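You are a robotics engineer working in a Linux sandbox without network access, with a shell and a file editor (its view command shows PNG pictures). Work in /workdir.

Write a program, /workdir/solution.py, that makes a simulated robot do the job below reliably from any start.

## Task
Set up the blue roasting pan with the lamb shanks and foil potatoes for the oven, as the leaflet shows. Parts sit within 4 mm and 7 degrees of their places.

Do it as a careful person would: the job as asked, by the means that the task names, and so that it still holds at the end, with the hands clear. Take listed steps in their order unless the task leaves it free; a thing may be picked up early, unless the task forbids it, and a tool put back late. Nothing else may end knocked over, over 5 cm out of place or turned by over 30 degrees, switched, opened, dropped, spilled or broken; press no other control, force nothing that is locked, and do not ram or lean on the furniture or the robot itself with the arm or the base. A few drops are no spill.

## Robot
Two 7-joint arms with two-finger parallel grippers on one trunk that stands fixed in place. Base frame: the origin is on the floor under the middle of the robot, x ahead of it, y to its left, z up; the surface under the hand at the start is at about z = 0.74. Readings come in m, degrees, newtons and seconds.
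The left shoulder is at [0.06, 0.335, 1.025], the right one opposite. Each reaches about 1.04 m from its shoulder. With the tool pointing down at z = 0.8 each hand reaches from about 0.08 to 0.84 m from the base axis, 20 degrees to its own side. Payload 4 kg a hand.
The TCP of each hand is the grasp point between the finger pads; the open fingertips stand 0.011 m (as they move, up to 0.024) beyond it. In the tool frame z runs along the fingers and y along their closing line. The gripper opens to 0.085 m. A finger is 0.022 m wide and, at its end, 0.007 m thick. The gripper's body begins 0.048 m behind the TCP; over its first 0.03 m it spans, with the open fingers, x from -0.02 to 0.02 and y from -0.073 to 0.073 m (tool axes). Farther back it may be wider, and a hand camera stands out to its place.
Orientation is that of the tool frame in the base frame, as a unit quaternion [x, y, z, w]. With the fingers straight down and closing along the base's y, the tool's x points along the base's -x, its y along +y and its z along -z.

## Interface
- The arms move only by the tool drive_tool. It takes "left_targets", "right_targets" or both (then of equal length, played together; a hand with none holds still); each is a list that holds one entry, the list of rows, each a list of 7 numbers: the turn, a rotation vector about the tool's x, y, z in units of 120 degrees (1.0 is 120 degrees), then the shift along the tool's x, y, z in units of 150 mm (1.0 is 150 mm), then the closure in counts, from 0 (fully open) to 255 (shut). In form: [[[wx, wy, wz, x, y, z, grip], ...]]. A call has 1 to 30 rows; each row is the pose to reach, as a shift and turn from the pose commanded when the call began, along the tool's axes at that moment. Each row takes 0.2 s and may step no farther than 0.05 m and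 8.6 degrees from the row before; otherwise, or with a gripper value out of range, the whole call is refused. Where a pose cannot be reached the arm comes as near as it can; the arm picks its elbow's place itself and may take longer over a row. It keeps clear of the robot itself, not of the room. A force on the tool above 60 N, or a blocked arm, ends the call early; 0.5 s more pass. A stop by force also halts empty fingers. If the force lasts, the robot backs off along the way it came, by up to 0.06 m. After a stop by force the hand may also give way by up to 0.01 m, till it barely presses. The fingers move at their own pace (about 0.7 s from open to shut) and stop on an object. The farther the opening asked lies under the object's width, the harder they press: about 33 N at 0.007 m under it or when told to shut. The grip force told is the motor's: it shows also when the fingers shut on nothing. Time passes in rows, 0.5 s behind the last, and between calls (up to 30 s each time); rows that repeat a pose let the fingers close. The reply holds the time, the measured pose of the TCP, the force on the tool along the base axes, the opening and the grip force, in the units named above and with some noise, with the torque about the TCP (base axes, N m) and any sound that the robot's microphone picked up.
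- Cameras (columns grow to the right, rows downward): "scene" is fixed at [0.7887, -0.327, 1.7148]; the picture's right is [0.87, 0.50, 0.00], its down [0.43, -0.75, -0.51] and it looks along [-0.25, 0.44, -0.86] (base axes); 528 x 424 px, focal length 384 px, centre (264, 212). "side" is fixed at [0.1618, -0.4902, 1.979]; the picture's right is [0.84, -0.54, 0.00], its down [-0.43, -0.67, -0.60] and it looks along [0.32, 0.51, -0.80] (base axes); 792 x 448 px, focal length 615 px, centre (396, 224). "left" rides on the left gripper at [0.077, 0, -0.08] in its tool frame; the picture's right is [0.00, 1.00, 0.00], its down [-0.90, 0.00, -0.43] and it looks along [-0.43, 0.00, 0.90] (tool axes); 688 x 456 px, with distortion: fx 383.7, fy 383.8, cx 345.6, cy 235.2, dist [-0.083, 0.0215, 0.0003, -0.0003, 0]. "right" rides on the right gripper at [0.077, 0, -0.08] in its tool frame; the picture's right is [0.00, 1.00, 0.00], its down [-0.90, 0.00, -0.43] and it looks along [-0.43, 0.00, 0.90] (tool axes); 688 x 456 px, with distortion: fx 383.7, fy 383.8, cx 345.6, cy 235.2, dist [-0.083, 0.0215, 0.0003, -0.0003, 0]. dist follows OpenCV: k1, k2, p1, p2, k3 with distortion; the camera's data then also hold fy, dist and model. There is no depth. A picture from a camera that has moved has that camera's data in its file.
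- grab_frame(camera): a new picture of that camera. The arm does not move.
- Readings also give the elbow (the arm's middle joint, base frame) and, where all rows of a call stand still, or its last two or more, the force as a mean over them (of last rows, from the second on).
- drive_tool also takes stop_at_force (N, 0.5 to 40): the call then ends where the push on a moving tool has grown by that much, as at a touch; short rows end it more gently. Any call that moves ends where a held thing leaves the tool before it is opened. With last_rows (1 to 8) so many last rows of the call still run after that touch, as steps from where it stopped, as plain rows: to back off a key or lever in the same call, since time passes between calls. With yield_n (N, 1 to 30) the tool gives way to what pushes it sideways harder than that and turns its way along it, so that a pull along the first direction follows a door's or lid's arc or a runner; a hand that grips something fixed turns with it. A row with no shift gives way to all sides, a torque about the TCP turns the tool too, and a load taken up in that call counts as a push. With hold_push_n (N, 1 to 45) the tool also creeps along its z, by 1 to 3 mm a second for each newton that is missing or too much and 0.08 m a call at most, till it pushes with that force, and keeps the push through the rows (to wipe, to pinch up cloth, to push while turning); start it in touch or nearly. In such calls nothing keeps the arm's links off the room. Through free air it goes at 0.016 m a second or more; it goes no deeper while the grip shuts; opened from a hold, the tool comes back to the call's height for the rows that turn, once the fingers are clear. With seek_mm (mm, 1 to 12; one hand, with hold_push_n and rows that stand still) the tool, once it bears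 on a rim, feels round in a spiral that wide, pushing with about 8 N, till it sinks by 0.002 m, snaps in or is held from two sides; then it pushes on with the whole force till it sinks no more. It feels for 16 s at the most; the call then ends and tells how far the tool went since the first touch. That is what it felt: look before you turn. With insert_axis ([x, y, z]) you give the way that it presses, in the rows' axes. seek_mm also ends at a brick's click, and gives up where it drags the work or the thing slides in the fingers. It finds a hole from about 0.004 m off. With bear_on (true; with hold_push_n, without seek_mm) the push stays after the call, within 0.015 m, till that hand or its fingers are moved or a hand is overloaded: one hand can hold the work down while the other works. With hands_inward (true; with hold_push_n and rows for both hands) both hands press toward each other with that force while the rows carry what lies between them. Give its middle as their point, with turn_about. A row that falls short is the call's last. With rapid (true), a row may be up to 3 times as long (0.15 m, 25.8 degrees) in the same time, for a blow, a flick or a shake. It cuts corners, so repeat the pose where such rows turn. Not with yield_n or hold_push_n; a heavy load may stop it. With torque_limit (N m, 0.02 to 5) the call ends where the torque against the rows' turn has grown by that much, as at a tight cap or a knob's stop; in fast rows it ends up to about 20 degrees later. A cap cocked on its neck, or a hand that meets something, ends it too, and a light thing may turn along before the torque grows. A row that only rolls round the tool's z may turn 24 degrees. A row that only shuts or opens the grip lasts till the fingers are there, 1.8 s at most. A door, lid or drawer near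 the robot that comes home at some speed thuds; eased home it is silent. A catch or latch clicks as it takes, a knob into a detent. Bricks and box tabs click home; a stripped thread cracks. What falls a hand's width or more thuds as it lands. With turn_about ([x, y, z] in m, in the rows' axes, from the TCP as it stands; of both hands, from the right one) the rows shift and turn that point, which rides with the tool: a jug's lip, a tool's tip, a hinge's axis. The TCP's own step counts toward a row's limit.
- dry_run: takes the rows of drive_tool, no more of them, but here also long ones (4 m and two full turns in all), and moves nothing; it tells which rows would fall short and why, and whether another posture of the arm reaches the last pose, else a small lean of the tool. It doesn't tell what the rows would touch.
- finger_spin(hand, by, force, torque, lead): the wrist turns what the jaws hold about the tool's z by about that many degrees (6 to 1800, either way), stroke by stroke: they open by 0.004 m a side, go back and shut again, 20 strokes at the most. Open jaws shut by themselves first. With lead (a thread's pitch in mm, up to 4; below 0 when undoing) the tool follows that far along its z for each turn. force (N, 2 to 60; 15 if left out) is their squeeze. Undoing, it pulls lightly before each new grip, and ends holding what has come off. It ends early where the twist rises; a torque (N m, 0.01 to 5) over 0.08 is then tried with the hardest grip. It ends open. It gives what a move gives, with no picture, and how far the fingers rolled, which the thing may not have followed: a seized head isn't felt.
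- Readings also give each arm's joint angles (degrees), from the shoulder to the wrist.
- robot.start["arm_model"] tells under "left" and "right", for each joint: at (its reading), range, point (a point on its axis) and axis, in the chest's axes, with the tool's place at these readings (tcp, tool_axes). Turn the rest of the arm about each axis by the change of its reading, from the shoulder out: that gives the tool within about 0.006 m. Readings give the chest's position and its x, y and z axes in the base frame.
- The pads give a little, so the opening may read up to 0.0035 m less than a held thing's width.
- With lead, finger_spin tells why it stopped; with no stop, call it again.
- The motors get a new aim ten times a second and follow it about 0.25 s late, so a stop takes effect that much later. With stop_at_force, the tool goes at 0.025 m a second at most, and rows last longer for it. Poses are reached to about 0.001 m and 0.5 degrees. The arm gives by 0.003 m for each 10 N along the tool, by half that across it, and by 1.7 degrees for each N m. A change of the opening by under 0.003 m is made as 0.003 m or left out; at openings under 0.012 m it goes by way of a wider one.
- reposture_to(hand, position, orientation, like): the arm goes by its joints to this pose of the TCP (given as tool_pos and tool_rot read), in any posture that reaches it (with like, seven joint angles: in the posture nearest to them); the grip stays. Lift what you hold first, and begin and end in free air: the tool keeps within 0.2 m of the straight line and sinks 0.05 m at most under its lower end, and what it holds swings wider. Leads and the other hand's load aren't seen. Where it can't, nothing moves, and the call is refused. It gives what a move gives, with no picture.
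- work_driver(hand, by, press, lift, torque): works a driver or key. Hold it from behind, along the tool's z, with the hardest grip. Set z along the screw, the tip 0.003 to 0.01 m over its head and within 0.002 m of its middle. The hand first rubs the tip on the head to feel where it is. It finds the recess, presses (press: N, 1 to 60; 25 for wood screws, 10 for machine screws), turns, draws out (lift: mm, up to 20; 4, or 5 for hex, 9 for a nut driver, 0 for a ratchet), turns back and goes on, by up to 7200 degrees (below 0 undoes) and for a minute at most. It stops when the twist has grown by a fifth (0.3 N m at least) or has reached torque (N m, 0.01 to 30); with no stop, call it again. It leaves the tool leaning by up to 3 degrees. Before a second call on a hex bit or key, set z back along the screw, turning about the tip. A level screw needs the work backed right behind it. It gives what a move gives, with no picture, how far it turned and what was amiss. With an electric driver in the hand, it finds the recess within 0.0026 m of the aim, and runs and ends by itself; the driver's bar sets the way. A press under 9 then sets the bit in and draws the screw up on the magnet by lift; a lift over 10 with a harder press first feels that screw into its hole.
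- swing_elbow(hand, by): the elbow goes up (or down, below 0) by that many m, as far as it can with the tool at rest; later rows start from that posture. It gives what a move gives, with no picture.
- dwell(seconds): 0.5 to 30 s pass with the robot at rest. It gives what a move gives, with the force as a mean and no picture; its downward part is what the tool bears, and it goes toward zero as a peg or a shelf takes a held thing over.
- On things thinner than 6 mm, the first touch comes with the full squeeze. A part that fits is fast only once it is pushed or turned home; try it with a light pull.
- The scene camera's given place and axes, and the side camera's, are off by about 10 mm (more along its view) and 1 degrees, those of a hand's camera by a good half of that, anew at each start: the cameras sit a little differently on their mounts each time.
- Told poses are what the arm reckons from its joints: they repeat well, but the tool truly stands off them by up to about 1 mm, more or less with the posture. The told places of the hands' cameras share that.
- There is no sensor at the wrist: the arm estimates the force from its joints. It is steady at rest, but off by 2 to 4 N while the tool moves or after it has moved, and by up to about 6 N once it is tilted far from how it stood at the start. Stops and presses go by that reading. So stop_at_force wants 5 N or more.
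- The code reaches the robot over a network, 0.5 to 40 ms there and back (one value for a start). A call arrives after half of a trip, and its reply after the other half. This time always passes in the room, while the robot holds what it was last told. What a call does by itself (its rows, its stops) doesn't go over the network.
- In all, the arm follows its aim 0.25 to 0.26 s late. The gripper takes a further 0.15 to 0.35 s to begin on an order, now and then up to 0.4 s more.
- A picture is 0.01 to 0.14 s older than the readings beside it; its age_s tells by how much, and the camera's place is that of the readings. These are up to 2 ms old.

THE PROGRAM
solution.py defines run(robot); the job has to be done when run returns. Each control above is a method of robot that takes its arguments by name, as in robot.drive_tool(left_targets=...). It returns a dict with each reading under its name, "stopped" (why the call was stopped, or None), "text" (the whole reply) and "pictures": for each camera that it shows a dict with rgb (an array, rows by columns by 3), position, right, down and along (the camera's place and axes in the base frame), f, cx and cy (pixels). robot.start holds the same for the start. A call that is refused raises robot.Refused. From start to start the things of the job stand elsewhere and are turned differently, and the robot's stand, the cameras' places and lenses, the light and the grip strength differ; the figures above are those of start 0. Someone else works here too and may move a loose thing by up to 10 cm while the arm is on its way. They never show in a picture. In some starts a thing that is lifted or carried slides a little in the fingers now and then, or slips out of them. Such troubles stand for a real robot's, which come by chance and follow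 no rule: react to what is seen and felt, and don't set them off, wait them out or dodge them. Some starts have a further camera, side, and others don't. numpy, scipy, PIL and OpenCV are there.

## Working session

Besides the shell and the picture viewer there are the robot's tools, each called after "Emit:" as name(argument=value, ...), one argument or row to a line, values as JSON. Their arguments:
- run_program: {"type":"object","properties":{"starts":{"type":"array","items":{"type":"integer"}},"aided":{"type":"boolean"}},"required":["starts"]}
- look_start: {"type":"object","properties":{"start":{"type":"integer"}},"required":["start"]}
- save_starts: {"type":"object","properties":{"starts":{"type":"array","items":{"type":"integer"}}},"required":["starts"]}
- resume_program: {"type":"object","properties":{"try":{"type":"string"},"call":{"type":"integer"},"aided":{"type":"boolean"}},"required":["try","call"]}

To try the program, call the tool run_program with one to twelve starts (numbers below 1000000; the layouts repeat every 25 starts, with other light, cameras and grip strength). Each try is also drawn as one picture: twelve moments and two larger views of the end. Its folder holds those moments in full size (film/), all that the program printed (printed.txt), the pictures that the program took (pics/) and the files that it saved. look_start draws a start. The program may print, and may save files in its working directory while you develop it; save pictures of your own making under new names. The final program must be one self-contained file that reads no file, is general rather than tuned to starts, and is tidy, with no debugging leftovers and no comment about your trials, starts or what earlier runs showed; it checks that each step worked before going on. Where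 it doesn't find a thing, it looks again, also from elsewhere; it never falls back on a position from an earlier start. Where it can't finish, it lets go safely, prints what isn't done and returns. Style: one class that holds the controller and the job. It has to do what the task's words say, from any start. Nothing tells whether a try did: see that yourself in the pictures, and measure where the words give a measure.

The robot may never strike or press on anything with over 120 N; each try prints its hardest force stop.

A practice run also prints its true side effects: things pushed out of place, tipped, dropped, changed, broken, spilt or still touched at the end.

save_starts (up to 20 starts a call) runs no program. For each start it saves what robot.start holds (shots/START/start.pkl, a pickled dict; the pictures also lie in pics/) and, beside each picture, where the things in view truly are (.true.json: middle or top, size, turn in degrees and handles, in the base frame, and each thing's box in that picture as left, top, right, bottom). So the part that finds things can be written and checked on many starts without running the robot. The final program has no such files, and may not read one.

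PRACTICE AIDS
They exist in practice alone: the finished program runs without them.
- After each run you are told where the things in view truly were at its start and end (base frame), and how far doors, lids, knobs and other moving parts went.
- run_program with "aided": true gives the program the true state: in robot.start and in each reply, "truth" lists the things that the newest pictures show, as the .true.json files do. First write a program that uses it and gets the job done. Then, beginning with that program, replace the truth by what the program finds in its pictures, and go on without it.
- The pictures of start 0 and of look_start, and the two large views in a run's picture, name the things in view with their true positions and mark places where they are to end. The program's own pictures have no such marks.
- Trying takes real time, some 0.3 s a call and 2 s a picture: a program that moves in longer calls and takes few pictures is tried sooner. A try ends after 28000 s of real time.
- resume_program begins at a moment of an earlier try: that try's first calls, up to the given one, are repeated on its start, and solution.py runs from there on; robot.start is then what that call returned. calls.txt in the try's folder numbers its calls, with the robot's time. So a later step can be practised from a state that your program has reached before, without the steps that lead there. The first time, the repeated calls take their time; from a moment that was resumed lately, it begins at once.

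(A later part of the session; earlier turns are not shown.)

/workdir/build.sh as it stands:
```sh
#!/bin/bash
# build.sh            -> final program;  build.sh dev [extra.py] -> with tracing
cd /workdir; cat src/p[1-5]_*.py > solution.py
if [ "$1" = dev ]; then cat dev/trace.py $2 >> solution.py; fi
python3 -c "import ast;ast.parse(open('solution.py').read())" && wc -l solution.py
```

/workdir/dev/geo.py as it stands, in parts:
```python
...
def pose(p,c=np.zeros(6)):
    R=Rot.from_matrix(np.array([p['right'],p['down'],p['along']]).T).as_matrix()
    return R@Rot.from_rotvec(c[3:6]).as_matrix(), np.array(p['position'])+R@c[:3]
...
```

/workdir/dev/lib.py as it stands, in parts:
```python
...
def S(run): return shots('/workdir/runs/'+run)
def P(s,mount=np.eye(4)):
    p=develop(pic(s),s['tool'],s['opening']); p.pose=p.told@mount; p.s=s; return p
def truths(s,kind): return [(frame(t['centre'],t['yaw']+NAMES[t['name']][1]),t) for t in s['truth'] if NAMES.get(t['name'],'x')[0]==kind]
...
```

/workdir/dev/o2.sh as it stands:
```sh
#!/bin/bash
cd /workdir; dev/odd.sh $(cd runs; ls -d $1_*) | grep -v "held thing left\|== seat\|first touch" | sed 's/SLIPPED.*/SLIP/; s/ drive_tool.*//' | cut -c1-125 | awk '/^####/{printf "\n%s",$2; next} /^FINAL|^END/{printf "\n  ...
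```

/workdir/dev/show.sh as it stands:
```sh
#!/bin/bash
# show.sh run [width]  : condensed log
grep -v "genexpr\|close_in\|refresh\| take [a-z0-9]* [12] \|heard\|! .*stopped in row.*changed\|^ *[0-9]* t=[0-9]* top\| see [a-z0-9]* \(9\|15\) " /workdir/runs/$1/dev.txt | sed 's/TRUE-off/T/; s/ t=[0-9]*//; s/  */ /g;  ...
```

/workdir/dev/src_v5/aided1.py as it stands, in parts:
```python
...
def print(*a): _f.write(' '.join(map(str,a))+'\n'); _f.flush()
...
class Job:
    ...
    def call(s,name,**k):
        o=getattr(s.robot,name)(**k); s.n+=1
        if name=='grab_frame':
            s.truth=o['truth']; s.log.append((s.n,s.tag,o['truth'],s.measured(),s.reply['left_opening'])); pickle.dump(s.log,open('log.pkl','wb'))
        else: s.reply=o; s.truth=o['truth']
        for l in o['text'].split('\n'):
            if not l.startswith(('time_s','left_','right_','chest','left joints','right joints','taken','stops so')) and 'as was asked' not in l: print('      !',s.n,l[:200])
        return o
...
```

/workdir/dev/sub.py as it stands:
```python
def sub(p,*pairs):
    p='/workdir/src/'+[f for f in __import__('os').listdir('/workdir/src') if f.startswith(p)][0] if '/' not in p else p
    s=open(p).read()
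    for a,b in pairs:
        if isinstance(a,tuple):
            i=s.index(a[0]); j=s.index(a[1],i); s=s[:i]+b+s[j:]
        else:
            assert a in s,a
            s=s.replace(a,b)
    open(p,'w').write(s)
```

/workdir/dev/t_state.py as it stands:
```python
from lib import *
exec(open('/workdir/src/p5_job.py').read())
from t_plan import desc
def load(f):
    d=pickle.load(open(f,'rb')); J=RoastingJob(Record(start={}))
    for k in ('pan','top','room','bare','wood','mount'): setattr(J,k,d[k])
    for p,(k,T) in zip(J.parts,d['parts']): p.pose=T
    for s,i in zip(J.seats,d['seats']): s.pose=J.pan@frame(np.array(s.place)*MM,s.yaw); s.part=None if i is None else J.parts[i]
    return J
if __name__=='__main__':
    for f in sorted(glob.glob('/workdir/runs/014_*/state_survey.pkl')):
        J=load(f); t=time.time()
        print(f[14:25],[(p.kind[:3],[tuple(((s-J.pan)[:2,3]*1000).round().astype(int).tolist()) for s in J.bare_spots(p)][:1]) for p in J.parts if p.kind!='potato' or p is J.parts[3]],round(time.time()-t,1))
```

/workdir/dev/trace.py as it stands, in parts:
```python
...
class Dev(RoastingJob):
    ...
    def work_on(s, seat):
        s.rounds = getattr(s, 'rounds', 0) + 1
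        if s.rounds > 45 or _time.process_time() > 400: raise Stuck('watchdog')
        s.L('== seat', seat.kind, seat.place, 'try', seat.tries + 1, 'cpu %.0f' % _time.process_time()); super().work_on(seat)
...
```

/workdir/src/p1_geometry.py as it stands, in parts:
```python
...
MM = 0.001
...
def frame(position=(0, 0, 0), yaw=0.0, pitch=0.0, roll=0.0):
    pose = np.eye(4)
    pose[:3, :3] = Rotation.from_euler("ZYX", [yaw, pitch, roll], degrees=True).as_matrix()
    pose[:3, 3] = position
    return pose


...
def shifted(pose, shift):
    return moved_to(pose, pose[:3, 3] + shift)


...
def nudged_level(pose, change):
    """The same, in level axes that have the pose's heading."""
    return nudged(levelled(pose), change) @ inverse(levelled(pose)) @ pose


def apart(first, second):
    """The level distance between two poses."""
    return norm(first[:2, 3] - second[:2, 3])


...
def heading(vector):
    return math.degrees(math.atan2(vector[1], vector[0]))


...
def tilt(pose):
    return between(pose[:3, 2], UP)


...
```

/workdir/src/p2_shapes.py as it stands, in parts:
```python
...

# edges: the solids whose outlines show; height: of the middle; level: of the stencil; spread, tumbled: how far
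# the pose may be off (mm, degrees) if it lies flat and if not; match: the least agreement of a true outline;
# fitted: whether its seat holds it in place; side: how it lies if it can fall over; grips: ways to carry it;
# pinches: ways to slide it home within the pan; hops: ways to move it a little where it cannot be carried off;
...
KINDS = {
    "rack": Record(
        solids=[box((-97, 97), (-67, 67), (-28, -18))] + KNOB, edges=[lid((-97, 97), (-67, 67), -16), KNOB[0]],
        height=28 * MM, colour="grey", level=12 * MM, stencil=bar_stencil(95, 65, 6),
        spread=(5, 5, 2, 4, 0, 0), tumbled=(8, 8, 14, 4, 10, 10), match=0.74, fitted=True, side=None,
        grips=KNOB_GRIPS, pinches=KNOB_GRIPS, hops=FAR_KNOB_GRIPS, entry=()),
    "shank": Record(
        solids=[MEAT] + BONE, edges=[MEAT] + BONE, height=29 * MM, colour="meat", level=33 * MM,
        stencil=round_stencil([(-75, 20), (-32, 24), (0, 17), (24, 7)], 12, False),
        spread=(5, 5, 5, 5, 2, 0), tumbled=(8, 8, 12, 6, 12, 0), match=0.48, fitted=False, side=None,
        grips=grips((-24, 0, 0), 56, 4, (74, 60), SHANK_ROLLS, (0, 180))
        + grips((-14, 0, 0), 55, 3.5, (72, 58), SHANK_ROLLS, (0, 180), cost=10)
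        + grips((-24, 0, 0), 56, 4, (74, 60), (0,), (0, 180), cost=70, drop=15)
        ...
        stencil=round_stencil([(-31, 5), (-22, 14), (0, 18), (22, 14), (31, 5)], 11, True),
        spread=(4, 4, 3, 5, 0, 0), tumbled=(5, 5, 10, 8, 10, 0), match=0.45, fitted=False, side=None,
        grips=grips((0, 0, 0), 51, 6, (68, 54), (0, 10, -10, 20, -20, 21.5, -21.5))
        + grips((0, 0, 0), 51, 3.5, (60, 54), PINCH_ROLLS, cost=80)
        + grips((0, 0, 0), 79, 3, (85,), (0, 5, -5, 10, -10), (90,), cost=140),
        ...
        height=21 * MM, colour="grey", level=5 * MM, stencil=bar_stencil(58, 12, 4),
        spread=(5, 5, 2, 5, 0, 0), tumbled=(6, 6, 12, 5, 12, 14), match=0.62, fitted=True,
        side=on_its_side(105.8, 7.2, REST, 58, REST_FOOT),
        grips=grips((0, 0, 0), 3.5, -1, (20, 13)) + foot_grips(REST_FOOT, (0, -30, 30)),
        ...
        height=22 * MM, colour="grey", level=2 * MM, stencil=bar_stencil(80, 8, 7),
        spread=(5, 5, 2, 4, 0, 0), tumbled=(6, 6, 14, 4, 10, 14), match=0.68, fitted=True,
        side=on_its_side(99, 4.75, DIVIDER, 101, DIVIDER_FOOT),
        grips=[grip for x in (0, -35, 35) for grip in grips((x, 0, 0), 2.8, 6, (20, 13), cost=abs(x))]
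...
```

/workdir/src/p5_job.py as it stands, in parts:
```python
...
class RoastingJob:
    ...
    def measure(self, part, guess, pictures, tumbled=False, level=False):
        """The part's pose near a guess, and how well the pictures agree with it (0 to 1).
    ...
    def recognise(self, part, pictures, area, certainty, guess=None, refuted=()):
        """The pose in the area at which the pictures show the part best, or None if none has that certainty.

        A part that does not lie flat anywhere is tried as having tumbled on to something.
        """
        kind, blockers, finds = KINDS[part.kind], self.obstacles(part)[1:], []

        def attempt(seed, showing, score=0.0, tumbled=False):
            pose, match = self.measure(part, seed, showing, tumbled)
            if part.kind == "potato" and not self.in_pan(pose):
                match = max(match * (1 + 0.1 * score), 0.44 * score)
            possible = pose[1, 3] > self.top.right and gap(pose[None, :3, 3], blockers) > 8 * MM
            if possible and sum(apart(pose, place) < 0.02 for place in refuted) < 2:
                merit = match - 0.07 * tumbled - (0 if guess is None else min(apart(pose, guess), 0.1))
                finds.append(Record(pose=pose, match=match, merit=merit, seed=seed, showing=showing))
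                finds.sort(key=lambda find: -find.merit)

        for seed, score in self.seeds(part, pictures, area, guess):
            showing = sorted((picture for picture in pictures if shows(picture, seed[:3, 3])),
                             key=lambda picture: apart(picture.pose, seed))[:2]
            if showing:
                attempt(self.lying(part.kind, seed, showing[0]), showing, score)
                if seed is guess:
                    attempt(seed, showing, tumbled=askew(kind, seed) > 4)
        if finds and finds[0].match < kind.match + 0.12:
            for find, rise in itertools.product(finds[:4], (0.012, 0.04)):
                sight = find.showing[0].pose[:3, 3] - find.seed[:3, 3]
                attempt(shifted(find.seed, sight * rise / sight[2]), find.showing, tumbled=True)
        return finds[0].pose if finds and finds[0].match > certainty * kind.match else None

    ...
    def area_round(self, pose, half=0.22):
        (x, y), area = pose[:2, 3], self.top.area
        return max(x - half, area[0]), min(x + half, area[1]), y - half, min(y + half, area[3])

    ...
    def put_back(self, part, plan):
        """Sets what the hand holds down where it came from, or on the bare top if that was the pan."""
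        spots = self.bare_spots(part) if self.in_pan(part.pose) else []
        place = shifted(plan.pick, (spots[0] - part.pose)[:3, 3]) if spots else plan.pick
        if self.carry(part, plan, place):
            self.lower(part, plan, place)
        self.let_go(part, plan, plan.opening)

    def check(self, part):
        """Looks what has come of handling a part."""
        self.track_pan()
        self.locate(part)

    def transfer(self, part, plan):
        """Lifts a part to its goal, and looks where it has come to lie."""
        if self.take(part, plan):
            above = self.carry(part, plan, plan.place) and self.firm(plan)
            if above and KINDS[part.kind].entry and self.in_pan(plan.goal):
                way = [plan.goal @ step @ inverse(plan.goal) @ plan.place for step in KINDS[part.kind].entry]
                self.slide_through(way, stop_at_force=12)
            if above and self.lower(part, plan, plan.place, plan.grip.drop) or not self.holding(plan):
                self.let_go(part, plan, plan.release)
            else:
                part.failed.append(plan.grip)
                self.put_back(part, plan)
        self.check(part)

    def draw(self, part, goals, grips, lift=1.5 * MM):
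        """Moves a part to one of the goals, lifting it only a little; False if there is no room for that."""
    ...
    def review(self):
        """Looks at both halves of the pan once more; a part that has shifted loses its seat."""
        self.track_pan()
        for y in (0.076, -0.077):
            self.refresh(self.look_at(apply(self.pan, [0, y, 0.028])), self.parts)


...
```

View /workdir/view/a.png

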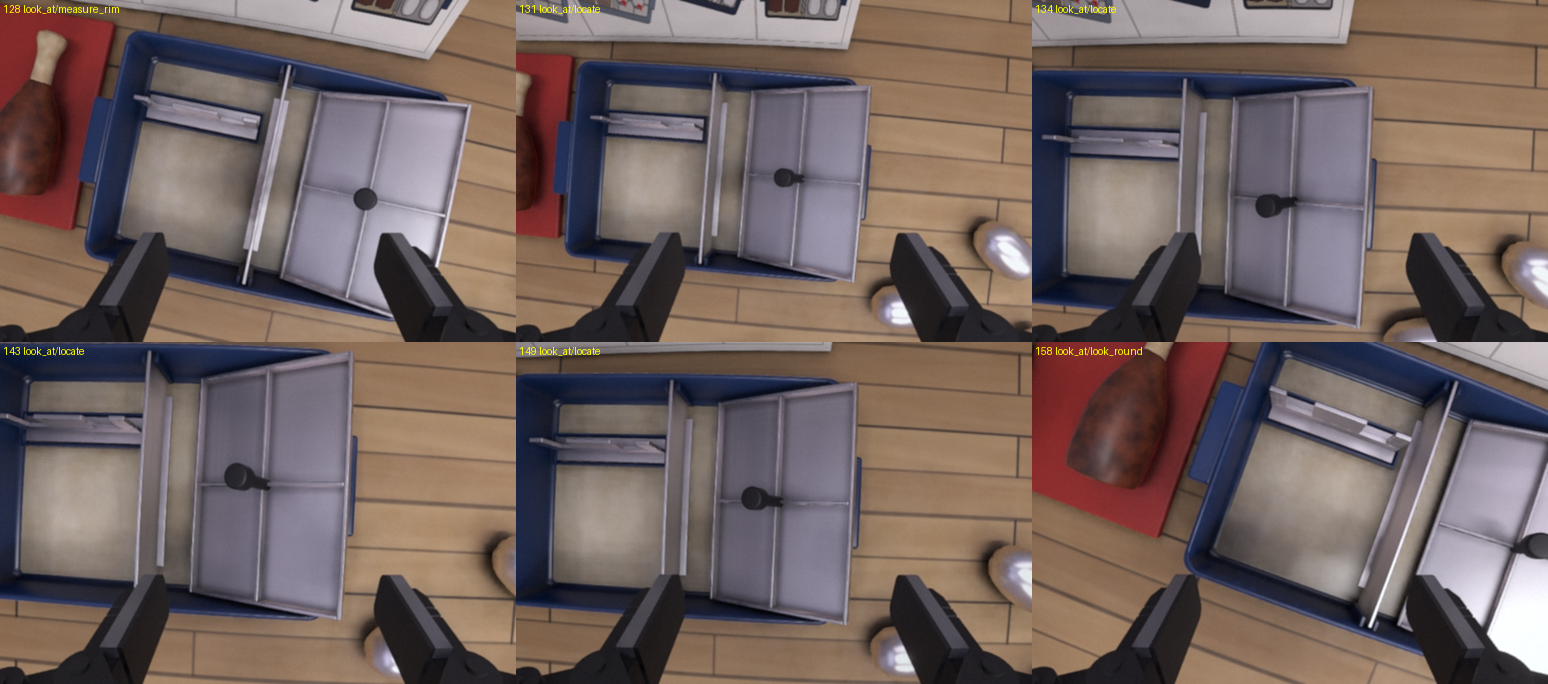

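```bash
cd /workdir/dev; cat x_drop.py; cat t_err.py; cat odd.sh; ./o2.sh 033
```

```text
import random
class Dropper(Dev):
    todo = []
    def carry(s, part, plan, place):
        if s.todo and s.todo[0][0] == part.kind and plan.grip.point[1] == 0 and s.in_pan(place) and not s.in_pan(s.tool()):
            _, f = s.todo.pop(0)
            s.move(raised(s.tool(), CARRY))
            a = s.stance(); b = stance_of(raised(place, CARRY - 0.005), bearing(place[:3, 3]) + 8); b[2] = a[2]
            path = path_through([a, b], 0.025); n = max(1, int(len(path) * f))
            back, rows = inverse(s.tool()), []
            for k, st in enumerate(path[:n + 5][:28]):
                P = back @ pose_of(st)
                rows.append(np.r_[Rotation.from_matrix(P[:3, :3]).as_rotvec(degrees=True) / 120, P[:3, 3] / 0.15, 255 if k < n + 1 else 150].tolist())
            s.reply = s.robot.drive_tool(left_targets=[rows]); s.last_seen = None
            s.set_fingers(0); s.L('DROPPED', part.kind, f, s.at(s.tool()), s.true(part.kind, s.tool() @ inverse(plan.hold)))
            return False
        return super().carry(part, plan, place)
    def work_on(s, seat):
        if seat.kind not in s.kinds: raise Stuck('test over')
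        if s.todo and s.todo[0][0] == seat.kind: seat.tries = min(seat.tries, 6)
        super().work_on(seat)
def run(robot):
    job = Dropper(Spy(robot)); job.robot.hook = job.watch
    random.seed(int(robot.start['left_tool_pos'][0] * 1e4) + SEED)
    job.kinds = KS; job.todo = [(k, round(random.uniform(*FR), 2)) for k in KS for _ in range(NDROP)]
    job.run(); job.final(); log('END t', job.robot.t, 'calls', job.robot.n, 'open', len(job.open_seats()), 'tries', [s.tries for s in job.seats])
import re,glob,sys,collections,numpy as np
np.set_printoptions(precision=2,suppress=True,linewidth=200)
V=lambda s:np.array(s.split(),float)
E=collections.defaultdict(list); PE=[]; N=[]; first=collections.defaultdict(list); fin=[]
for f in sorted(glob.glob('/workdir/runs/*/dev.txt')):
    run=f.split('/')[-2]
    if int(run[:3])<int(sys.argv[1]): continue
    L=open(f).read().split('\n')
    m=re.search(r'pan \[(.*?)\] (\S+) TRUE-off \[(.*?)\]',L[0])
    if not m: continue
    pe=V(m[3])[:2]; yaw=float(m[2]); PE.append([*pe,yaw])
    pan=V(m[1])+pe
    for l in L:
        m=re.search(r'SEATED ([a-z]+)\d (\(.*?\)) \[(.*?)\] TRUE-off \[(.*?)\]',l)
        if m:
            place=np.array(eval(m[2]))[:2]; meas=V(m[3])[:2]; t=V(m[4])[:2]
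            if m[1]=='rest': continue
            a=np.radians(yaw); R=np.array([[np.cos(a),-np.sin(a)],[np.sin(a),np.cos(a)]])
            true=R@(place+t)-pe-place
            E[m[1],tuple(place)].append([*(true-meas),*true])
        if l.startswith('FINAL'): fin+=[np.hypot(*map(float,x)) for x in re.findall(r'\((-?\d+),(-?\d+)\)',l)]
print('pan err',np.mean(PE,0),np.std(PE,0),np.abs(PE).max(0))
for k,v in E.items():
    v=np.array(v); print(k[0],*k[1],len(v),'true-meas mean',v[:,:2].mean(0),'sd',v[:,:2].std(0),'max',np.hypot(*v[:,:2].T).max().round(1),'| true mean',v[:,2:].mean(0),'sd',v[:,2:].std(0),'max',np.hypot(*v[:,2:].T).max().round(1))
print('final',len(fin),np.sort(fin)[-8:])
#!/bin/bash
# only the unusual events
for r in "$@"; do echo "#### $r"; /workdir/dev/show.sh $r 120 | grep "PAN-SLID\|SLIP\|BLOCK\|NOT-\|MAKE\|PUSHED\|FINAL\|END\|try [2-9]\|try 1[01]\| ! \|tumbled\|STAND-UP [TF]\|DROP\|None\|Error" ; done

033_start416 |150 tumbled shank1 [73.4 390.2 26.6] 0.3 T [-0.2 -0.1 -1.6] -0 tilt 44 |150 MAKE-WAY shank1 |175 PUSHED shank (0, 109, 29) [-1. 2. 0.] |223 NOT-TAKEN 0.0685 T [-37.4 60. -51.5] -8 tilt 4
   FINAL div(-1,1) res(-0,1) rac(-1,-0) sha(0,1) sha(1,-0) pot(-2,0) pot(-1,-2) pot(-2,0) pot(-0,0)
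   END t 452.4 calls 308 pics 66 open 0 tries [1, 1, 2, 1, 3, 1, 2, 1, 1]
033_start500
   FINAL div(1,0) res(-0,-1) rac(0,-0) sha(1,1) sha(0,-1) pot(-1,-2) pot(-1,-1) pot(-0,-1) pot(-0,0)
   END t 378.5 calls 244 pics 51 open 0 tries [1, 1, 1, 1, 1, 1, 1, 1, 1]
033_start501
   FINAL div(0,0) res(0,1) rac(1,1) sha(2,1) sha(-1,1) pot(1,-1) pot(2,2) pot(-1,1) pot(1,1)
   END t 404.6 calls 257 pics 53 open 0 tries [1, 1, 1, 1, 2, 1, 1, 1, 1]
033_start502 | 50 SLIP | 67 tumbled divider8 [-203.5 42.9 23.7] -165.9 T90 T [-1.1 -0.3 -0.7] 85 tilt 91 | 67 STAND-UP False [-203.5 42.9 23.7] -165.9 T90 T [-1.1 -0.3 -0.7] 85 tilt 91 | 82 PAN-SLID [0.2 -0.8] -0.01 T [0.2 1.2 21.] -0 tilt 0 | 91 tumbled divider8 [-272.3 15.2 0.3] -165.8 T99 T [-0.8 -0.9 -0.3] -0 tilt 99 |109 STAND-UP True [-265.3 -14.9 17.] 13.2 T [1.7 0.7 0.] -0 tilt 0 |189 PAN-SLID [-0.7 -0.1] -0.03 T [1. 1.2 21.] -0 tilt 0 |204 SLIP |282 NOT-TAKEN 0.068 T [-4.4 73.5 -55.] -2 tilt 0
   FINAL div(1,0) res(-0,0) rac(1,0) sha(1,0) sha(1,0) pot(1,0) pot(-1,-1) pot(1,0) pot(-0,-1)
   END t 542.1 calls 355 pics 76 open 0 tries [4, 1, 1, 1, 2, 1, 1, 3, 1]
033_start503 | 67 NOT-TAKEN 0.0204 T [52.3 -36.4 -54.7] -0 tilt 0 |256 PUSHED divider (0, 0, 22) [0. 2. 0.]
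   FINAL div(1,1) res(-0,-1) rac(1,-0) sha(-1,-1) sha(1,-1) pot(-0,-1) pot(-0,-2) pot(-0,0) pot(1,0)
   END t 473.5 calls 308 pics 63 open 0 tries [1, 2, 1, 1, 1, 2, 3, 1, 2]
033_start509 |144 tumbled shank2 [-53.2 390.7 24.8] 178.0 T [0.3 -0.2 1.2] 0 tilt 35 |144 MAKE-WAY shank2 |165 tumbled shank2 [-53.1 342.5 33.8] 175.8 T [-0.6 -0.4 0.2] 0 tilt 30
   FINAL div(1,0) res(-0,0) rac(1,-0) sha(1,-0) sha(0,-0) pot(-0,-1) pot(2,-1) pot(1,-1) pot(-0,-1)
   END t 491.4 calls 323 pics 66 open 0 tries [1, 1, 1, 2, 3, 2, 2, 1, 1]
033_start516 |135 tumbled shank1 [73.9 389.9 23.9] 0.2 T [-0.4 0.2 1.1] -0 tilt 44 |135 MAKE-WAY shank1 |158 tumbled shank1 [42.3 391.1 22.9] -0.1 T [0.2 -0.1 1.1] 0 tilt 120 |158 MAKE-WAY shank1 |182 BLOCKED [0.8 -0.5 62.4] [1.6, 1.8, -0.2] 0.0536 T [1.4 36. 0.] 33 tilt 0 |205 BLOCKED [-0. -0. 58.6] [1.3, 1.0, 1.0] 0.0536 T [1.4 37. 0.] 33 tilt 0 |227 BLOCKED [-0.4 -0.4 58.] [0.7, 2.1, -3.0] 0.0536 T [1.4 37. 0.] 33 tilt 0 |249 BLOCKED [0.4 0.2 56.9] [0.4, 1.1, -1.9] 0.0536 T [1.4 37. 0.] 33 tilt 0 |272 BLOCKED [-0.5 0.3 58.3] [0.8, 1.7, -2.2] 0.0536 T [1.4 37. 0.] 33 tilt 0 |294 BLOCKED [0.1 0.3 58.9] [0.4, 1.4, -1.3] 0.0536 T [1.4 37. 0.] 33 tilt 0 |316 BLOCKED [0.3 0.1 57.4] [1.3, 2.0, -2.6] 0.0536 T [1.4 37. 0.] 33 tilt 0 |338 BLOCKED [0.1 0.3 57.9] [0.9, 0.9, -2.9] 0.0536 T [1.4 37. 0.] 33 tilt 0 |360 BLOCKED [0.7 -0.7 57.9] [-0.9, 1.2, -1.3] 0.0536 T [1.4 37. 0.] 33 tilt 0 |382 BLOCKED [1. -0.7 65.] [1.2, 1.2, -4.0] 0.0536 T [1.4 37. 0.] 33 tilt 0 |405 BLOCKED [-0.4 -0. 57.1] [0.5, 1.4, -3.1] 0.0536 T [1.4 37. 0.] 33 tilt 0 |427 BLOCKED [1.4 0.1 58.] [1.0, 2.0, -3.4] 0.0536 T [1.4 37. 0.] 33 tilt 0
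   FINAL div(0,0) res(-0,0) rac(1,-0) sha(1,-1)
   END t 764.5 calls 442 pics 76 open 5 tries [1, 1, 1, 1, 15, 0, 0, 0, 0]
033_start609 | 49 SLIP | 86 SLIP |123 SLIP |131 see rack0 1 1.0 None m0.00 other 0.69  |134 see rack0 1 1.0 None m0.00 other 0.68  |137 see rack0 1 1.0 None m0.00 other 0.74  |140 see rack0 1 1.0 None m0.00 other 0.67  |143 see rack0 1 1.0 None m0.00 other 0.59  |143 see rack0 1 0.72 None m0.00 other 0.59  |149 see rack0 1 1.0 None m0.00 other 0.73  |149 see rack0 1 0.72 None m0.00 other 0.63  |155 see rack0 1 1.0 None m0.00 other 0.67  |155 see rack0 1 0.72 None m0.00 other 0.67  |161 see rack0 1 1.0 None m0.00 other 0.70  |161 see rack0 1 0.72 None m0.00 other 0.70  |164 see rack0 1 0.72 None m0.00 other 0.48  |167 see rack0 1 0.72 None m0.00 other 0.75  |185 see rack0 6 0.72 None m0.00 other 0.44  |185 see rack0 6 0.72 None m0.00 other 0.44  |206 see rack0 1 1.0 None m0.00 other 0.69  |206 see rack0 1 0.72 None m0.00 other 0.62  |206 see rack0 6 0.72 None m0.00 other 0.56 
   FINAL div(1,0) res(-0,0)
   END t 297.0 calls 207 pics 55 open 7 tries [2, 2, 1, 0, 0, 0, 0, 0, 0]
```

```bash
cd /workdir/dev; python3 - <<'E'
from sub import sub
sub('p2',
('''# edges: the solids whose outlines show; height: of the middle; level: of the stencil; spread, tumbled: how far
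# the pose may be off (mm, degrees) if it lies flat and if not; match: the least agreement of a true outline;
''','''# How a part may lie when it has tumbled on to something: how much higher (mm), its pitch and its roll.
PERCHED = ((12, 0, 0), (40, 0, 0))
PITCHED = ((24, 15, 0), (24, -15, 0))
ROLLED = ((24, 0, 23), (24, 0, -23))

# edges: the solids whose outlines show; height: of the middle; level: of the stencil; spread, tumbled: how far
# the pose may be off (mm, degrees) if it lies flat and if not; match: the least agreement of a true outline;
'''),
("match=0.74, fitted=True, side=None,\n","match=0.74, fitted=True, side=None,\n        perches=PERCHED + PITCHED + ROLLED,\n"),
("match=0.48, fitted=False, side=None,\n","match=0.48, fitted=False, side=None,\n        perches=PERCHED + PITCHED,\n"),
("match=0.45, fitted=False, side=None,\n","match=0.45, fitted=False, side=None,\n        perches=PERCHED,\n"),
("match=0.62, fitted=True,\n","match=0.62, fitted=True, perches=PERCHED,\n"),
("match=0.68, fitted=True,\n","match=0.68, fitted=True, perches=PERCHED,\n"))
sub('p5',
('''            for find, rise in itertools.product(finds[:4], (0.012, 0.04)):
                sight = find.showing[0].pose[:3, 3] - find.seed[:3, 3]
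                attempt(shifted(find.seed, sight * rise / sight[2]), find.showing, tumbled=True)
''','''            for find, (rise, *leans) in itertools.product(finds[:4], kind.perches):
                sight = find.showing[0].pose[:3, 3] - find.seed[:3, 3]
                seed = nudged_level(shifted(find.seed, sight * rise * MM / sight[2]), [0, 0, 0, 0, *leans])
                attempt(seed, find.showing, tumbled=True)
'''),
('''                self.put_back(part, plan)
        self.check(part)
''','''                self.put_back(part, plan)
                self.review()
        self.check(part)
'''))
E
cat > t_rec.py <<'E'
# t_rec.py run kind call... : recognise a part in saved pictures, with the other things at their true poses
from t_state import *
def job(run,s):
    J=load('/workdir/runs/%s/state_survey.pkl'%run); J.set_pan=None
    for p in J.parts: p.pose=None
    for kind in KINDS:
        for p,(T,t) in zip([p for p in J.parts if p.kind==kind],truths(s,kind)): p.pose=T
    return J
if __name__=='__main__':
    run,kind=sys.argv[1:3]
    for s in S(run):
        if s['n'] in map(int,sys.argv[3:]):
            J=job(run,s); pic_=P(s,J.mount)
            cand=[p for p in J.parts if p.kind==kind and p.pose is not None]
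            part=min(cand,key=lambda p:apart(p.pose,pic_.pose)); T=part.pose; part.pose=None
            guess=frame([*pic_.pose[:2,3],0.85],heading(T[:3,0])); t0=time.time()
            r=J.recognise(part,[pic_],J.area_round(guess),1.0,guess)
            print(s['n'],None if r is None else ((r-T)[:3,3]*1000,round(tilt(r)),round(J.measure(part,r,[pic_],True)[1],2)),'%.1fs'%(time.time()-t0))
E
timeout 500 python3 t_rec.py 033_start609 rack 131 134 137 140 143 149 155 158 161 206
```

```text
131 (array([ 0.56, -1.04,  2.05]), 24, np.float64(0.9)) 2.7s
134 (array([ 0.36, -0.92,  2.1 ]), 25, np.float64(0.88)) 2.4s
137 (array([ 0.35, -0.96,  2.02]), 25, np.float64(0.89)) 2.5s
140 (array([ 0.57, -0.69,  1.95]), 25, np.float64(0.88)) 2.4s
143 (array([ 0.19, -0.77,  2.04]), 25, np.float64(0.86)) 2.3s
149 (array([ 0.27, -1.04,  2.  ]), 25, np.float64(0.88)) 2.4s
155 None 2.2s
158 (array([ 1.72, -4.3 , -5.12]), 23, np.float64(0.8)) 1.7s
161 None 2.2s
206 (array([ 0.43, -1.04,  2.24]), 24, np.float64(0.91)) 2.6s
```

```bash
cd /workdir/dev; sed -i 's/255 if k < n + 1 else 150\]/255 if k < n + 1 else 255 * (1 - (plan.grip.width + 0.014) \/ OPEN)]/' x_drop.py; (echo "SEED=5; KS=['divider','rest','rack','shank','potato']; FR=(0.7,1.0); NDROP=1"; cat x_drop.py) > x_drop1.py; sed -i 's/s.rounds > 45/s.rounds > 60/' trace.py; cd ..; ./build.sh dev dev/x_drop1.py
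```

```text
1655 solution.py
```

Emit:
run_program(
  starts=[504,505,506,507,508,510],
  aided=true,
)

```text
start 504: the program ran to its end; ended at 621 s after 415 calls; force stops 0; side effects: none; picture: runs/034_start504/film.png
truly, at the start (base frame, m): pan divider middle [0.511, 0.348, 0.762], turned 179.0 degrees; bone rest middle [0.542, 0.655, 0.761], turned -97.0 degrees; potato rack middle [0.884, 0.051, 0.768], turned -127.0 degrees; lamb shank middle [0.694, 0.693, 0.779], turned 4.0 degrees; lamb shank middle [0.734, 0.611, 0.779], turned 2.0 degrees; foil-wrapped potato middle [0.412, 0.434, 0.764], turned 140.0 degrees; foil-wrapped potato middle [0.591, -0.031, 0.764], turned -102.0 degrees; foil-wrapped potato middle [0.521, 0.127, 0.764], turned -12.0 degrees; foil-wrapped potato middle [0.424, 0.259, 0.764], turned 151.0 degrees; red meat board middle [0.693, 0.647, 0.745], turned -90.0 degrees; blue roasting pan middle [0.68, 0.365, 0.766], turned -90.0 degrees; flame ring middle [0.58, -0.17, 0.746], turned -90.0 degrees; gas knob middle [0.513, -0.26, 0.752], turned -90.0 degrees; gas jet middle [0.515, -0.32, 0.749], turned -90.0 degrees
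truly, at the end (base frame, m): pan divider middle [0.68, 0.366, 0.767], turned 90.0 degrees; bone rest middle [0.727, 0.442, 0.766], turned -90.0 degrees; potato rack middle [0.681, 0.288, 0.773], turned -90.0 degrees; lamb shank middle [0.682, 0.409, 0.774], turned 0.0 degrees; lamb shank middle [0.68, 0.473, 0.774], turned 0.0 degrees; foil-wrapped potato middle [0.727, 0.321, 0.773], turned 178.0 degrees; foil-wrapped potato middle [0.632, 0.253, 0.773], turned 179.0 degrees; foil-wrapped potato middle [0.729, 0.255, 0.773], turned -1.0 degrees; foil-wrapped potato middle [0.633, 0.32, 0.773], turned 177.0 degrees; inner crown middle [0.513, -0.447, 0.748], turned -90.0 degrees; blue roasting pan middle [0.68, 0.365, 0.766], turned -90.0 degrees; gas jet middle [0.515, -0.32, 0.749], turned -90.0 degrees; flame cap middle [0.508, -0.533, 0.747], turned -90.0 degrees; gas knob middle [0.513, -0.26, 0.752], turned -90.0 degrees; ring cover middle [0.616, -0.565, 0.746], turned -90.0 degrees
The pan is set up as the leaflet shows.

start 505: the program ran to its end; ended at 557 s after 343 calls; force stops 0; side effects: none; picture: runs/034_start505/film.png
truly, at the start (base frame, m): pan divider middle [0.418, 0.308, 0.762], turned -79.0 degrees; bone rest middle [0.426, 0.516, 0.761], turned -97.0 degrees; potato rack middle [0.853, 0.072, 0.768], turned -94.0 degrees; lamb shank middle [0.557, 0.7, 0.779], turned 177.0 degrees; lamb shank middle [0.665, 0.605, 0.779], turned -2.0 degrees; foil-wrapped potato middle [0.433, 0.221, 0.764], turned -29.0 degrees; foil-wrapped potato middle [0.647, 0.117, 0.764], turned 153.0 degrees; foil-wrapped potato middle [0.503, -0.051, 0.764], turned -72.0 degrees; foil-wrapped potato middle [0.411, 0.086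, 0.764], turned -124.0 degrees; red meat board middle [0.664, 0.651, 0.745], turned -89.0 degrees; blue roasting pan middle [0.68, 0.365, 0.766], turned -90.0 degrees; flame ring middle [0.58, -0.17, 0.746], turned -90.0 degrees; leaflet middle [0.932, 0.41, 0.873], turned -90.0 degrees; gas knob middle [0.513, -0.26, 0.752], turned -90.0 degrees; gas jet middle [0.515, -0.32, 0.749], turned -90.0 degrees
truly, at the end (base frame, m): pan divider middle [0.681, 0.365, 0.767], turned -90.0 degrees; bone rest middle [0.755, 0.441, 0.753], turned -90.0 degrees; potato rack middle [0.853, 0.072, 0.768], turned -94.0 degrees; lamb shank middle [0.557, 0.7, 0.779], turned 177.0 degrees; lamb shank middle [0.665, 0.605, 0.779], turned -2.0 degrees; foil-wrapped potato middle [0.433, 0.221, 0.764], turned -29.0 degrees; foil-wrapped potato middle [0.647, 0.117, 0.764], turned 153.0 degrees; foil-wrapped potato middle [0.503, -0.051, 0.764], turned -72.0 degrees; foil-wrapped potato middle [0.411, 0.086, 0.764], turned -124.0 degrees; blue roasting pan middle [0.68, 0.365, 0.766], turned -90.0 degrees; gas jet middle [0.515, -0.32, 0.749], turned -90.0 degrees; gas knob middle [0.513, -0.26, 0.752], turned -90.0 degrees; ring cover middle [0.616, -0.565, 0.746], turned -90.0 degrees
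Cannot go on: the rest will not go into its place
Not done: the rest is not in its place at (46, 76) mm from the pan's middle.
Not done: the rack is not in its place at (0, -77) mm from the pan's middle.
Not done: the shank is not in its place at (0, 109) mm from the pan's middle.
Not done: the shank is not in its place at (0, 43) mm from the pan's middle.
Not done: the potato is not in its place at (48, -110) mm from the pan's middle.
Not done: the potato is not in its place at (-48, -110) mm from the pan's middle.
Not done: the potato is not in its place at (48, -44) mm from the pan's middle.
Not done: the potato is not in its place at (-48, -44) mm from the pan's middle.

start 506: the program ran to its end; ended at 726 s after 479 calls; force stops 0; side effects: none; picture: runs/034_start506/film.png
truly, at the start (base frame, m): pan divider middle [0.482, 0.346, 0.762], turned -4.0 degrees; bone rest middle [0.397, 0.436, 0.761], turned -126.0 degrees; potato rack middle [0.818, 0.036, 0.768], turned -6.0 degrees; lamb shank middle [0.593, 0.708, 0.779], turned -174.0 degrees; lamb shank middle [0.356, 0.575, 0.769], turned -152.0 degrees; foil-wrapped potato middle [0.391, 0.253, 0.764], turned 100.0 degrees; foil-wrapped potato middle [0.444, 0.09, 0.764], turned 159.0 degrees; foil-wrapped potato middle [0.557, 0.143, 0.764], turned -1.0 degrees; foil-wrapped potato middle [0.592, 0.045, 0.764], turned 34.0 degrees; red meat board middle [0.655, 0.651, 0.745], turned -90.0 degrees; flame ring middle [0.58, -0.17, 0.746], turned -90.0 degrees; gas knob middle [0.513, -0.26, 0.752], turned -90.0 degrees; gas jet middle [0.515, -0.32, 0.749], turned -90.0 degrees; blue roasting pan middle [0.68, 0.365, 0.766], turned -90.0 degrees
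truly, at the end (base frame, m): pan divider middle [0.679, 0.366, 0.767], turned -90.0 degrees; bone rest middle [0.727, 0.441, 0.766], turned -90.0 degrees; potato rack middle [0.68, 0.288, 0.773], turned 90.0 degrees; lamb shank middle [0.68, 0.408, 0.774], turned 1.0 degrees; lamb shank middle [0.679, 0.473, 0.774], turned 0.0 degrees; foil-wrapped potato middle [0.728, 0.322, 0.773], turned 177.0 degrees; foil-wrapped potato middle [0.632, 0.321, 0.773], turned 180.0 degrees; foil-wrapped potato middle [0.727, 0.255, 0.773], turned 0.0 degrees; foil-wrapped potato middle [0.634, 0.254, 0.773], turned 0.0 degrees; inner crown middle [0.513, -0.447, 0.748], turned -90.0 degrees; blue roasting pan middle [0.68, 0.365, 0.766], turned -90.0 degrees; gas jet middle [0.515, -0.32, 0.749], turned -90.0 degrees; flame cap middle [0.508, -0.533, 0.747], turned -90.0 degrees; gas knob middle [0.513, -0.26, 0.752], turned -90.0 degrees
The pan is set up as the leaflet shows.

start 507: the program ran to its end; ended at 619 s after 405 calls; force stops 0; side effects: none; picture: runs/034_start507/film.png
truly, at the start (base frame, m): pan divider middle [0.425, 0.399, 0.762], turned 15.0 degrees; bone rest middle [0.379, 0.571, 0.761], turned -174.0 degrees; potato rack middle [0.802, 0.152, 0.768], turned -92.0 degrees; lamb shank middle [0.445, 0.772, 0.769], turned 151.0 degrees; lamb shank middle [0.693, 0.651, 0.779], turned -3.0 degrees; foil-wrapped potato middle [0.405, 0.235, 0.764], turned -73.0 degrees; foil-wrapped potato middle [0.445, 0.098, 0.764], turned -83.0 degrees; foil-wrapped potato middle [0.505, 0.222, 0.764], turned 35.0 degrees; foil-wrapped potato middle [0.626, 0.013, 0.764], turned -9.0 degrees; flame ring middle [0.58, -0.12, 0.746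], turned -90.0 degrees; gas knob middle [0.513, -0.21, 0.752], turned -90.0 degrees; blue roasting pan middle [0.68, 0.415, 0.766], turned -90.0 degrees
truly, at the end (base frame, m): pan divider middle [0.68, 0.416, 0.767], turned 90.0 degrees; bone rest middle [0.726, 0.491, 0.766], turned -90.0 degrees; potato rack middle [0.681, 0.338, 0.773], turned -90.0 degrees; lamb shank middle [0.68, 0.458, 0.774], turned 0.0 degrees; lamb shank middle [0.679, 0.524, 0.774], turned 1.0 degrees; foil-wrapped potato middle [0.728, 0.373, 0.773], turned -2.0 degrees; foil-wrapped potato middle [0.631, 0.304, 0.773], turned 179.0 degrees; foil-wrapped potato middle [0.729, 0.306, 0.773], turned 1.0 degrees; foil-wrapped potato middle [0.632, 0.371, 0.773], turned 0.0 degrees; flame cap middle [0.508, -0.483, 0.747], turned -90.0 degrees; blue roasting pan middle [0.68, 0.415, 0.766], turned -90.0 degrees
The pan is set up as the leaflet shows.

start 508: the program ran to its end; ended at 722 s after 520 calls; force stops 0; side effects: none; picture: runs/034_start508/film.png
truly, at the start (base frame, m): pan divider middle [0.433, 0.552, 0.762], turned -111.0 degrees; bone rest middle [0.456, 0.728, 0.761], turned 119.0 degrees; potato rack middle [0.864, 0.132, 0.768], turned -102.0 degrees; lamb shank middle [0.664, 0.767, 0.779], turned 22.0 degrees; lamb shank middle [0.693, 0.651, 0.779], turned -3.0 degrees; foil-wrapped potato middle [0.44, 0.233, 0.764], turned -142.0 degrees; foil-wrapped potato middle [0.567, 0.04, 0.764], turned 148.0 degrees; foil-wrapped potato middle [0.664, 0.132, 0.764], turned 101.0 degrees; foil-wrapped potato middle [0.475, 0.389, 0.764], turned -54.0 degrees; flame cap middle [0.508, -0.483, 0.747], turned -90.0 degrees; inner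 crown middle [0.513, -0.397, 0.748], turned -90.0 degrees; ring cover middle [0.616, -0.515, 0.746], turned -90.0 degrees; pot support middle [0.569, -0.629, 0.787], turned -90.0 degrees; pot support middle [0.615, -0.629, 0.787], turned -90.0 degrees; gas ring body middle [0.702, -0.325, 0.778], turned -90.0 degrees; gas jet middle [0.515, -0.27, 0.749], turned -90.0 degrees
truly, at the end (base frame, m): pan divider middle [0.68, 0.416, 0.767], turned -90.0 degrees; bone rest middle [0.725, 0.492, 0.766], turned 90.0 degrees; potato rack middle [0.68, 0.337, 0.773], turned -90.0 degrees; lamb shank middle [0.68, 0.525, 0.774], turned 0.0 degrees; lamb shank middle [0.681, 0.458, 0.774], turned 0.0 degrees; foil-wrapped potato middle [0.632, 0.303, 0.773], turned -179.0 degrees; foil-wrapped potato middle [0.632, 0.371, 0.773], turned 180.0 degrees; foil-wrapped potato middle [0.727, 0.371, 0.773], turned -179.0 degrees; foil-wrapped potato middle [0.729, 0.305, 0.774], turned 179.0 degrees; inner crown middle [0.513, -0.397, 0.748], turned -90.0 degrees; flame cap middle [0.508, -0.483, 0.747], turned -90.0 degrees; blue roasting pan middle [0.68, 0.415, 0.766], turned -90.0 degrees; gas jet middle [0.515, -0.27, 0.749], turned -90.0 degrees; gas knob middle [0.513, -0.21, 0.752], turned -90.0 degrees; ring cover middle [0.616, -0.515, 0.746], turned -90.0 degrees
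The pan is set up as the leaflet shows.

start 510: the program ran to its end; ended at 382 s after 249 calls; force stops 0; side effects: none; picture: runs/034_start510/film.png
truly, at the start (base frame, m): pan divider middle [0.42, 0.352, 0.762], turned -87.0 degrees; bone rest middle [0.487, 0.443, 0.761], turned -42.0 degrees; potato rack middle [0.782, 0.06, 0.768], turned 147.0 degrees; lamb shank middle [0.693, 0.693, 0.779], turned 4.0 degrees; lamb shank middle [0.693, 0.601, 0.779], turned -3.0 degrees; foil-wrapped potato middle [0.408, 0.219, 0.764], turned 13.0 degrees; foil-wrapped potato middle [0.585, -0.012, 0.764], turned 155.0 degrees; foil-wrapped potato middle [0.612, 0.099, 0.764], turned -45.0 degrees; foil-wrapped potato middle [0.439, 0.015, 0.764], turned -74.0 degrees; flame cap middle [0.508, -0.533, 0.747], turned -90.0 degrees; inner crown middle [0.513, -0.447, 0.748], turned -90.0 degrees; pot support middle [0.569, -0.679, 0.787], turned -90.0 degrees; ring cover middle [0.616, -0.565, 0.746], turned -90.0 degrees; pot support middle [0.615, -0.679, 0.787], turned -90.0 degrees; gas jet middle [0.515, -0.32, 0.749], turned -90.0 degrees; pot support middle [0.661, -0.679, 0.787], turned -90.0 degrees
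truly, at the end (base frame, m): pan divider middle [0.68, 0.365, 0.767], turned -90.0 degrees; bone rest middle [0.729, 0.441, 0.768], turned 88.0 degrees; potato rack middle [0.782, 0.06, 0.768], turned 147.0 degrees; lamb shank middle [0.693, 0.693, 0.779], turned 4.0 degrees; lamb shank middle [0.693, 0.601, 0.779], turned -3.0 degrees; foil-wrapped potato middle [0.408, 0.219, 0.764], turned 13.0 degrees; foil-wrapped potato middle [0.585, -0.012, 0.764], turned 155.0 degrees; foil-wrapped potato middle [0.612, 0.099, 0.764], turned -45.0 degrees; foil-wrapped potato middle [0.439, 0.015, 0.764], turned -74.0 degrees; inner crown middle [0.513, -0.447, 0.748], turned -90.0 degrees; blue roasting pan middle [0.68, 0.365, 0.766], turned -90.0 degrees; gas jet middle [0.515, -0.32, 0.749], turned -90.0 degrees; flame cap middle [0.508, -0.533, 0.747], turned -90.0 degrees; gas knob middle [0.513, -0.26, 0.752], turned -90.0 degrees; ring cover middle [0.616, -0.565, 0.746], turned -90.0 degrees; pot support middle [0.569, -0.679, 0.787], turned -90.0 degrees
Cannot go on: the rest will not go into its place
Not done: the rest is not in its place at (46, 76) mm from the pan's middle.
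Not done: the rack is not in its place at (0, -77) mm from the pan's middle.
Not done: the shank is not in its place at (0, 109) mm from the pan's middle.
Not done: the shank is not in its place at (0, 43) mm from the pan's middle.
Not done: the potato is not in its place at (48, -110) mm from the pan's middle.
Not done: the potato is not in its place at (-48, -110) mm from the pan's middle.
Not done: the potato is not in its place at (48, -44) mm from the pan's middle.
Not done: the potato is not in its place at (-48, -44) mm from the pan's middle.
```

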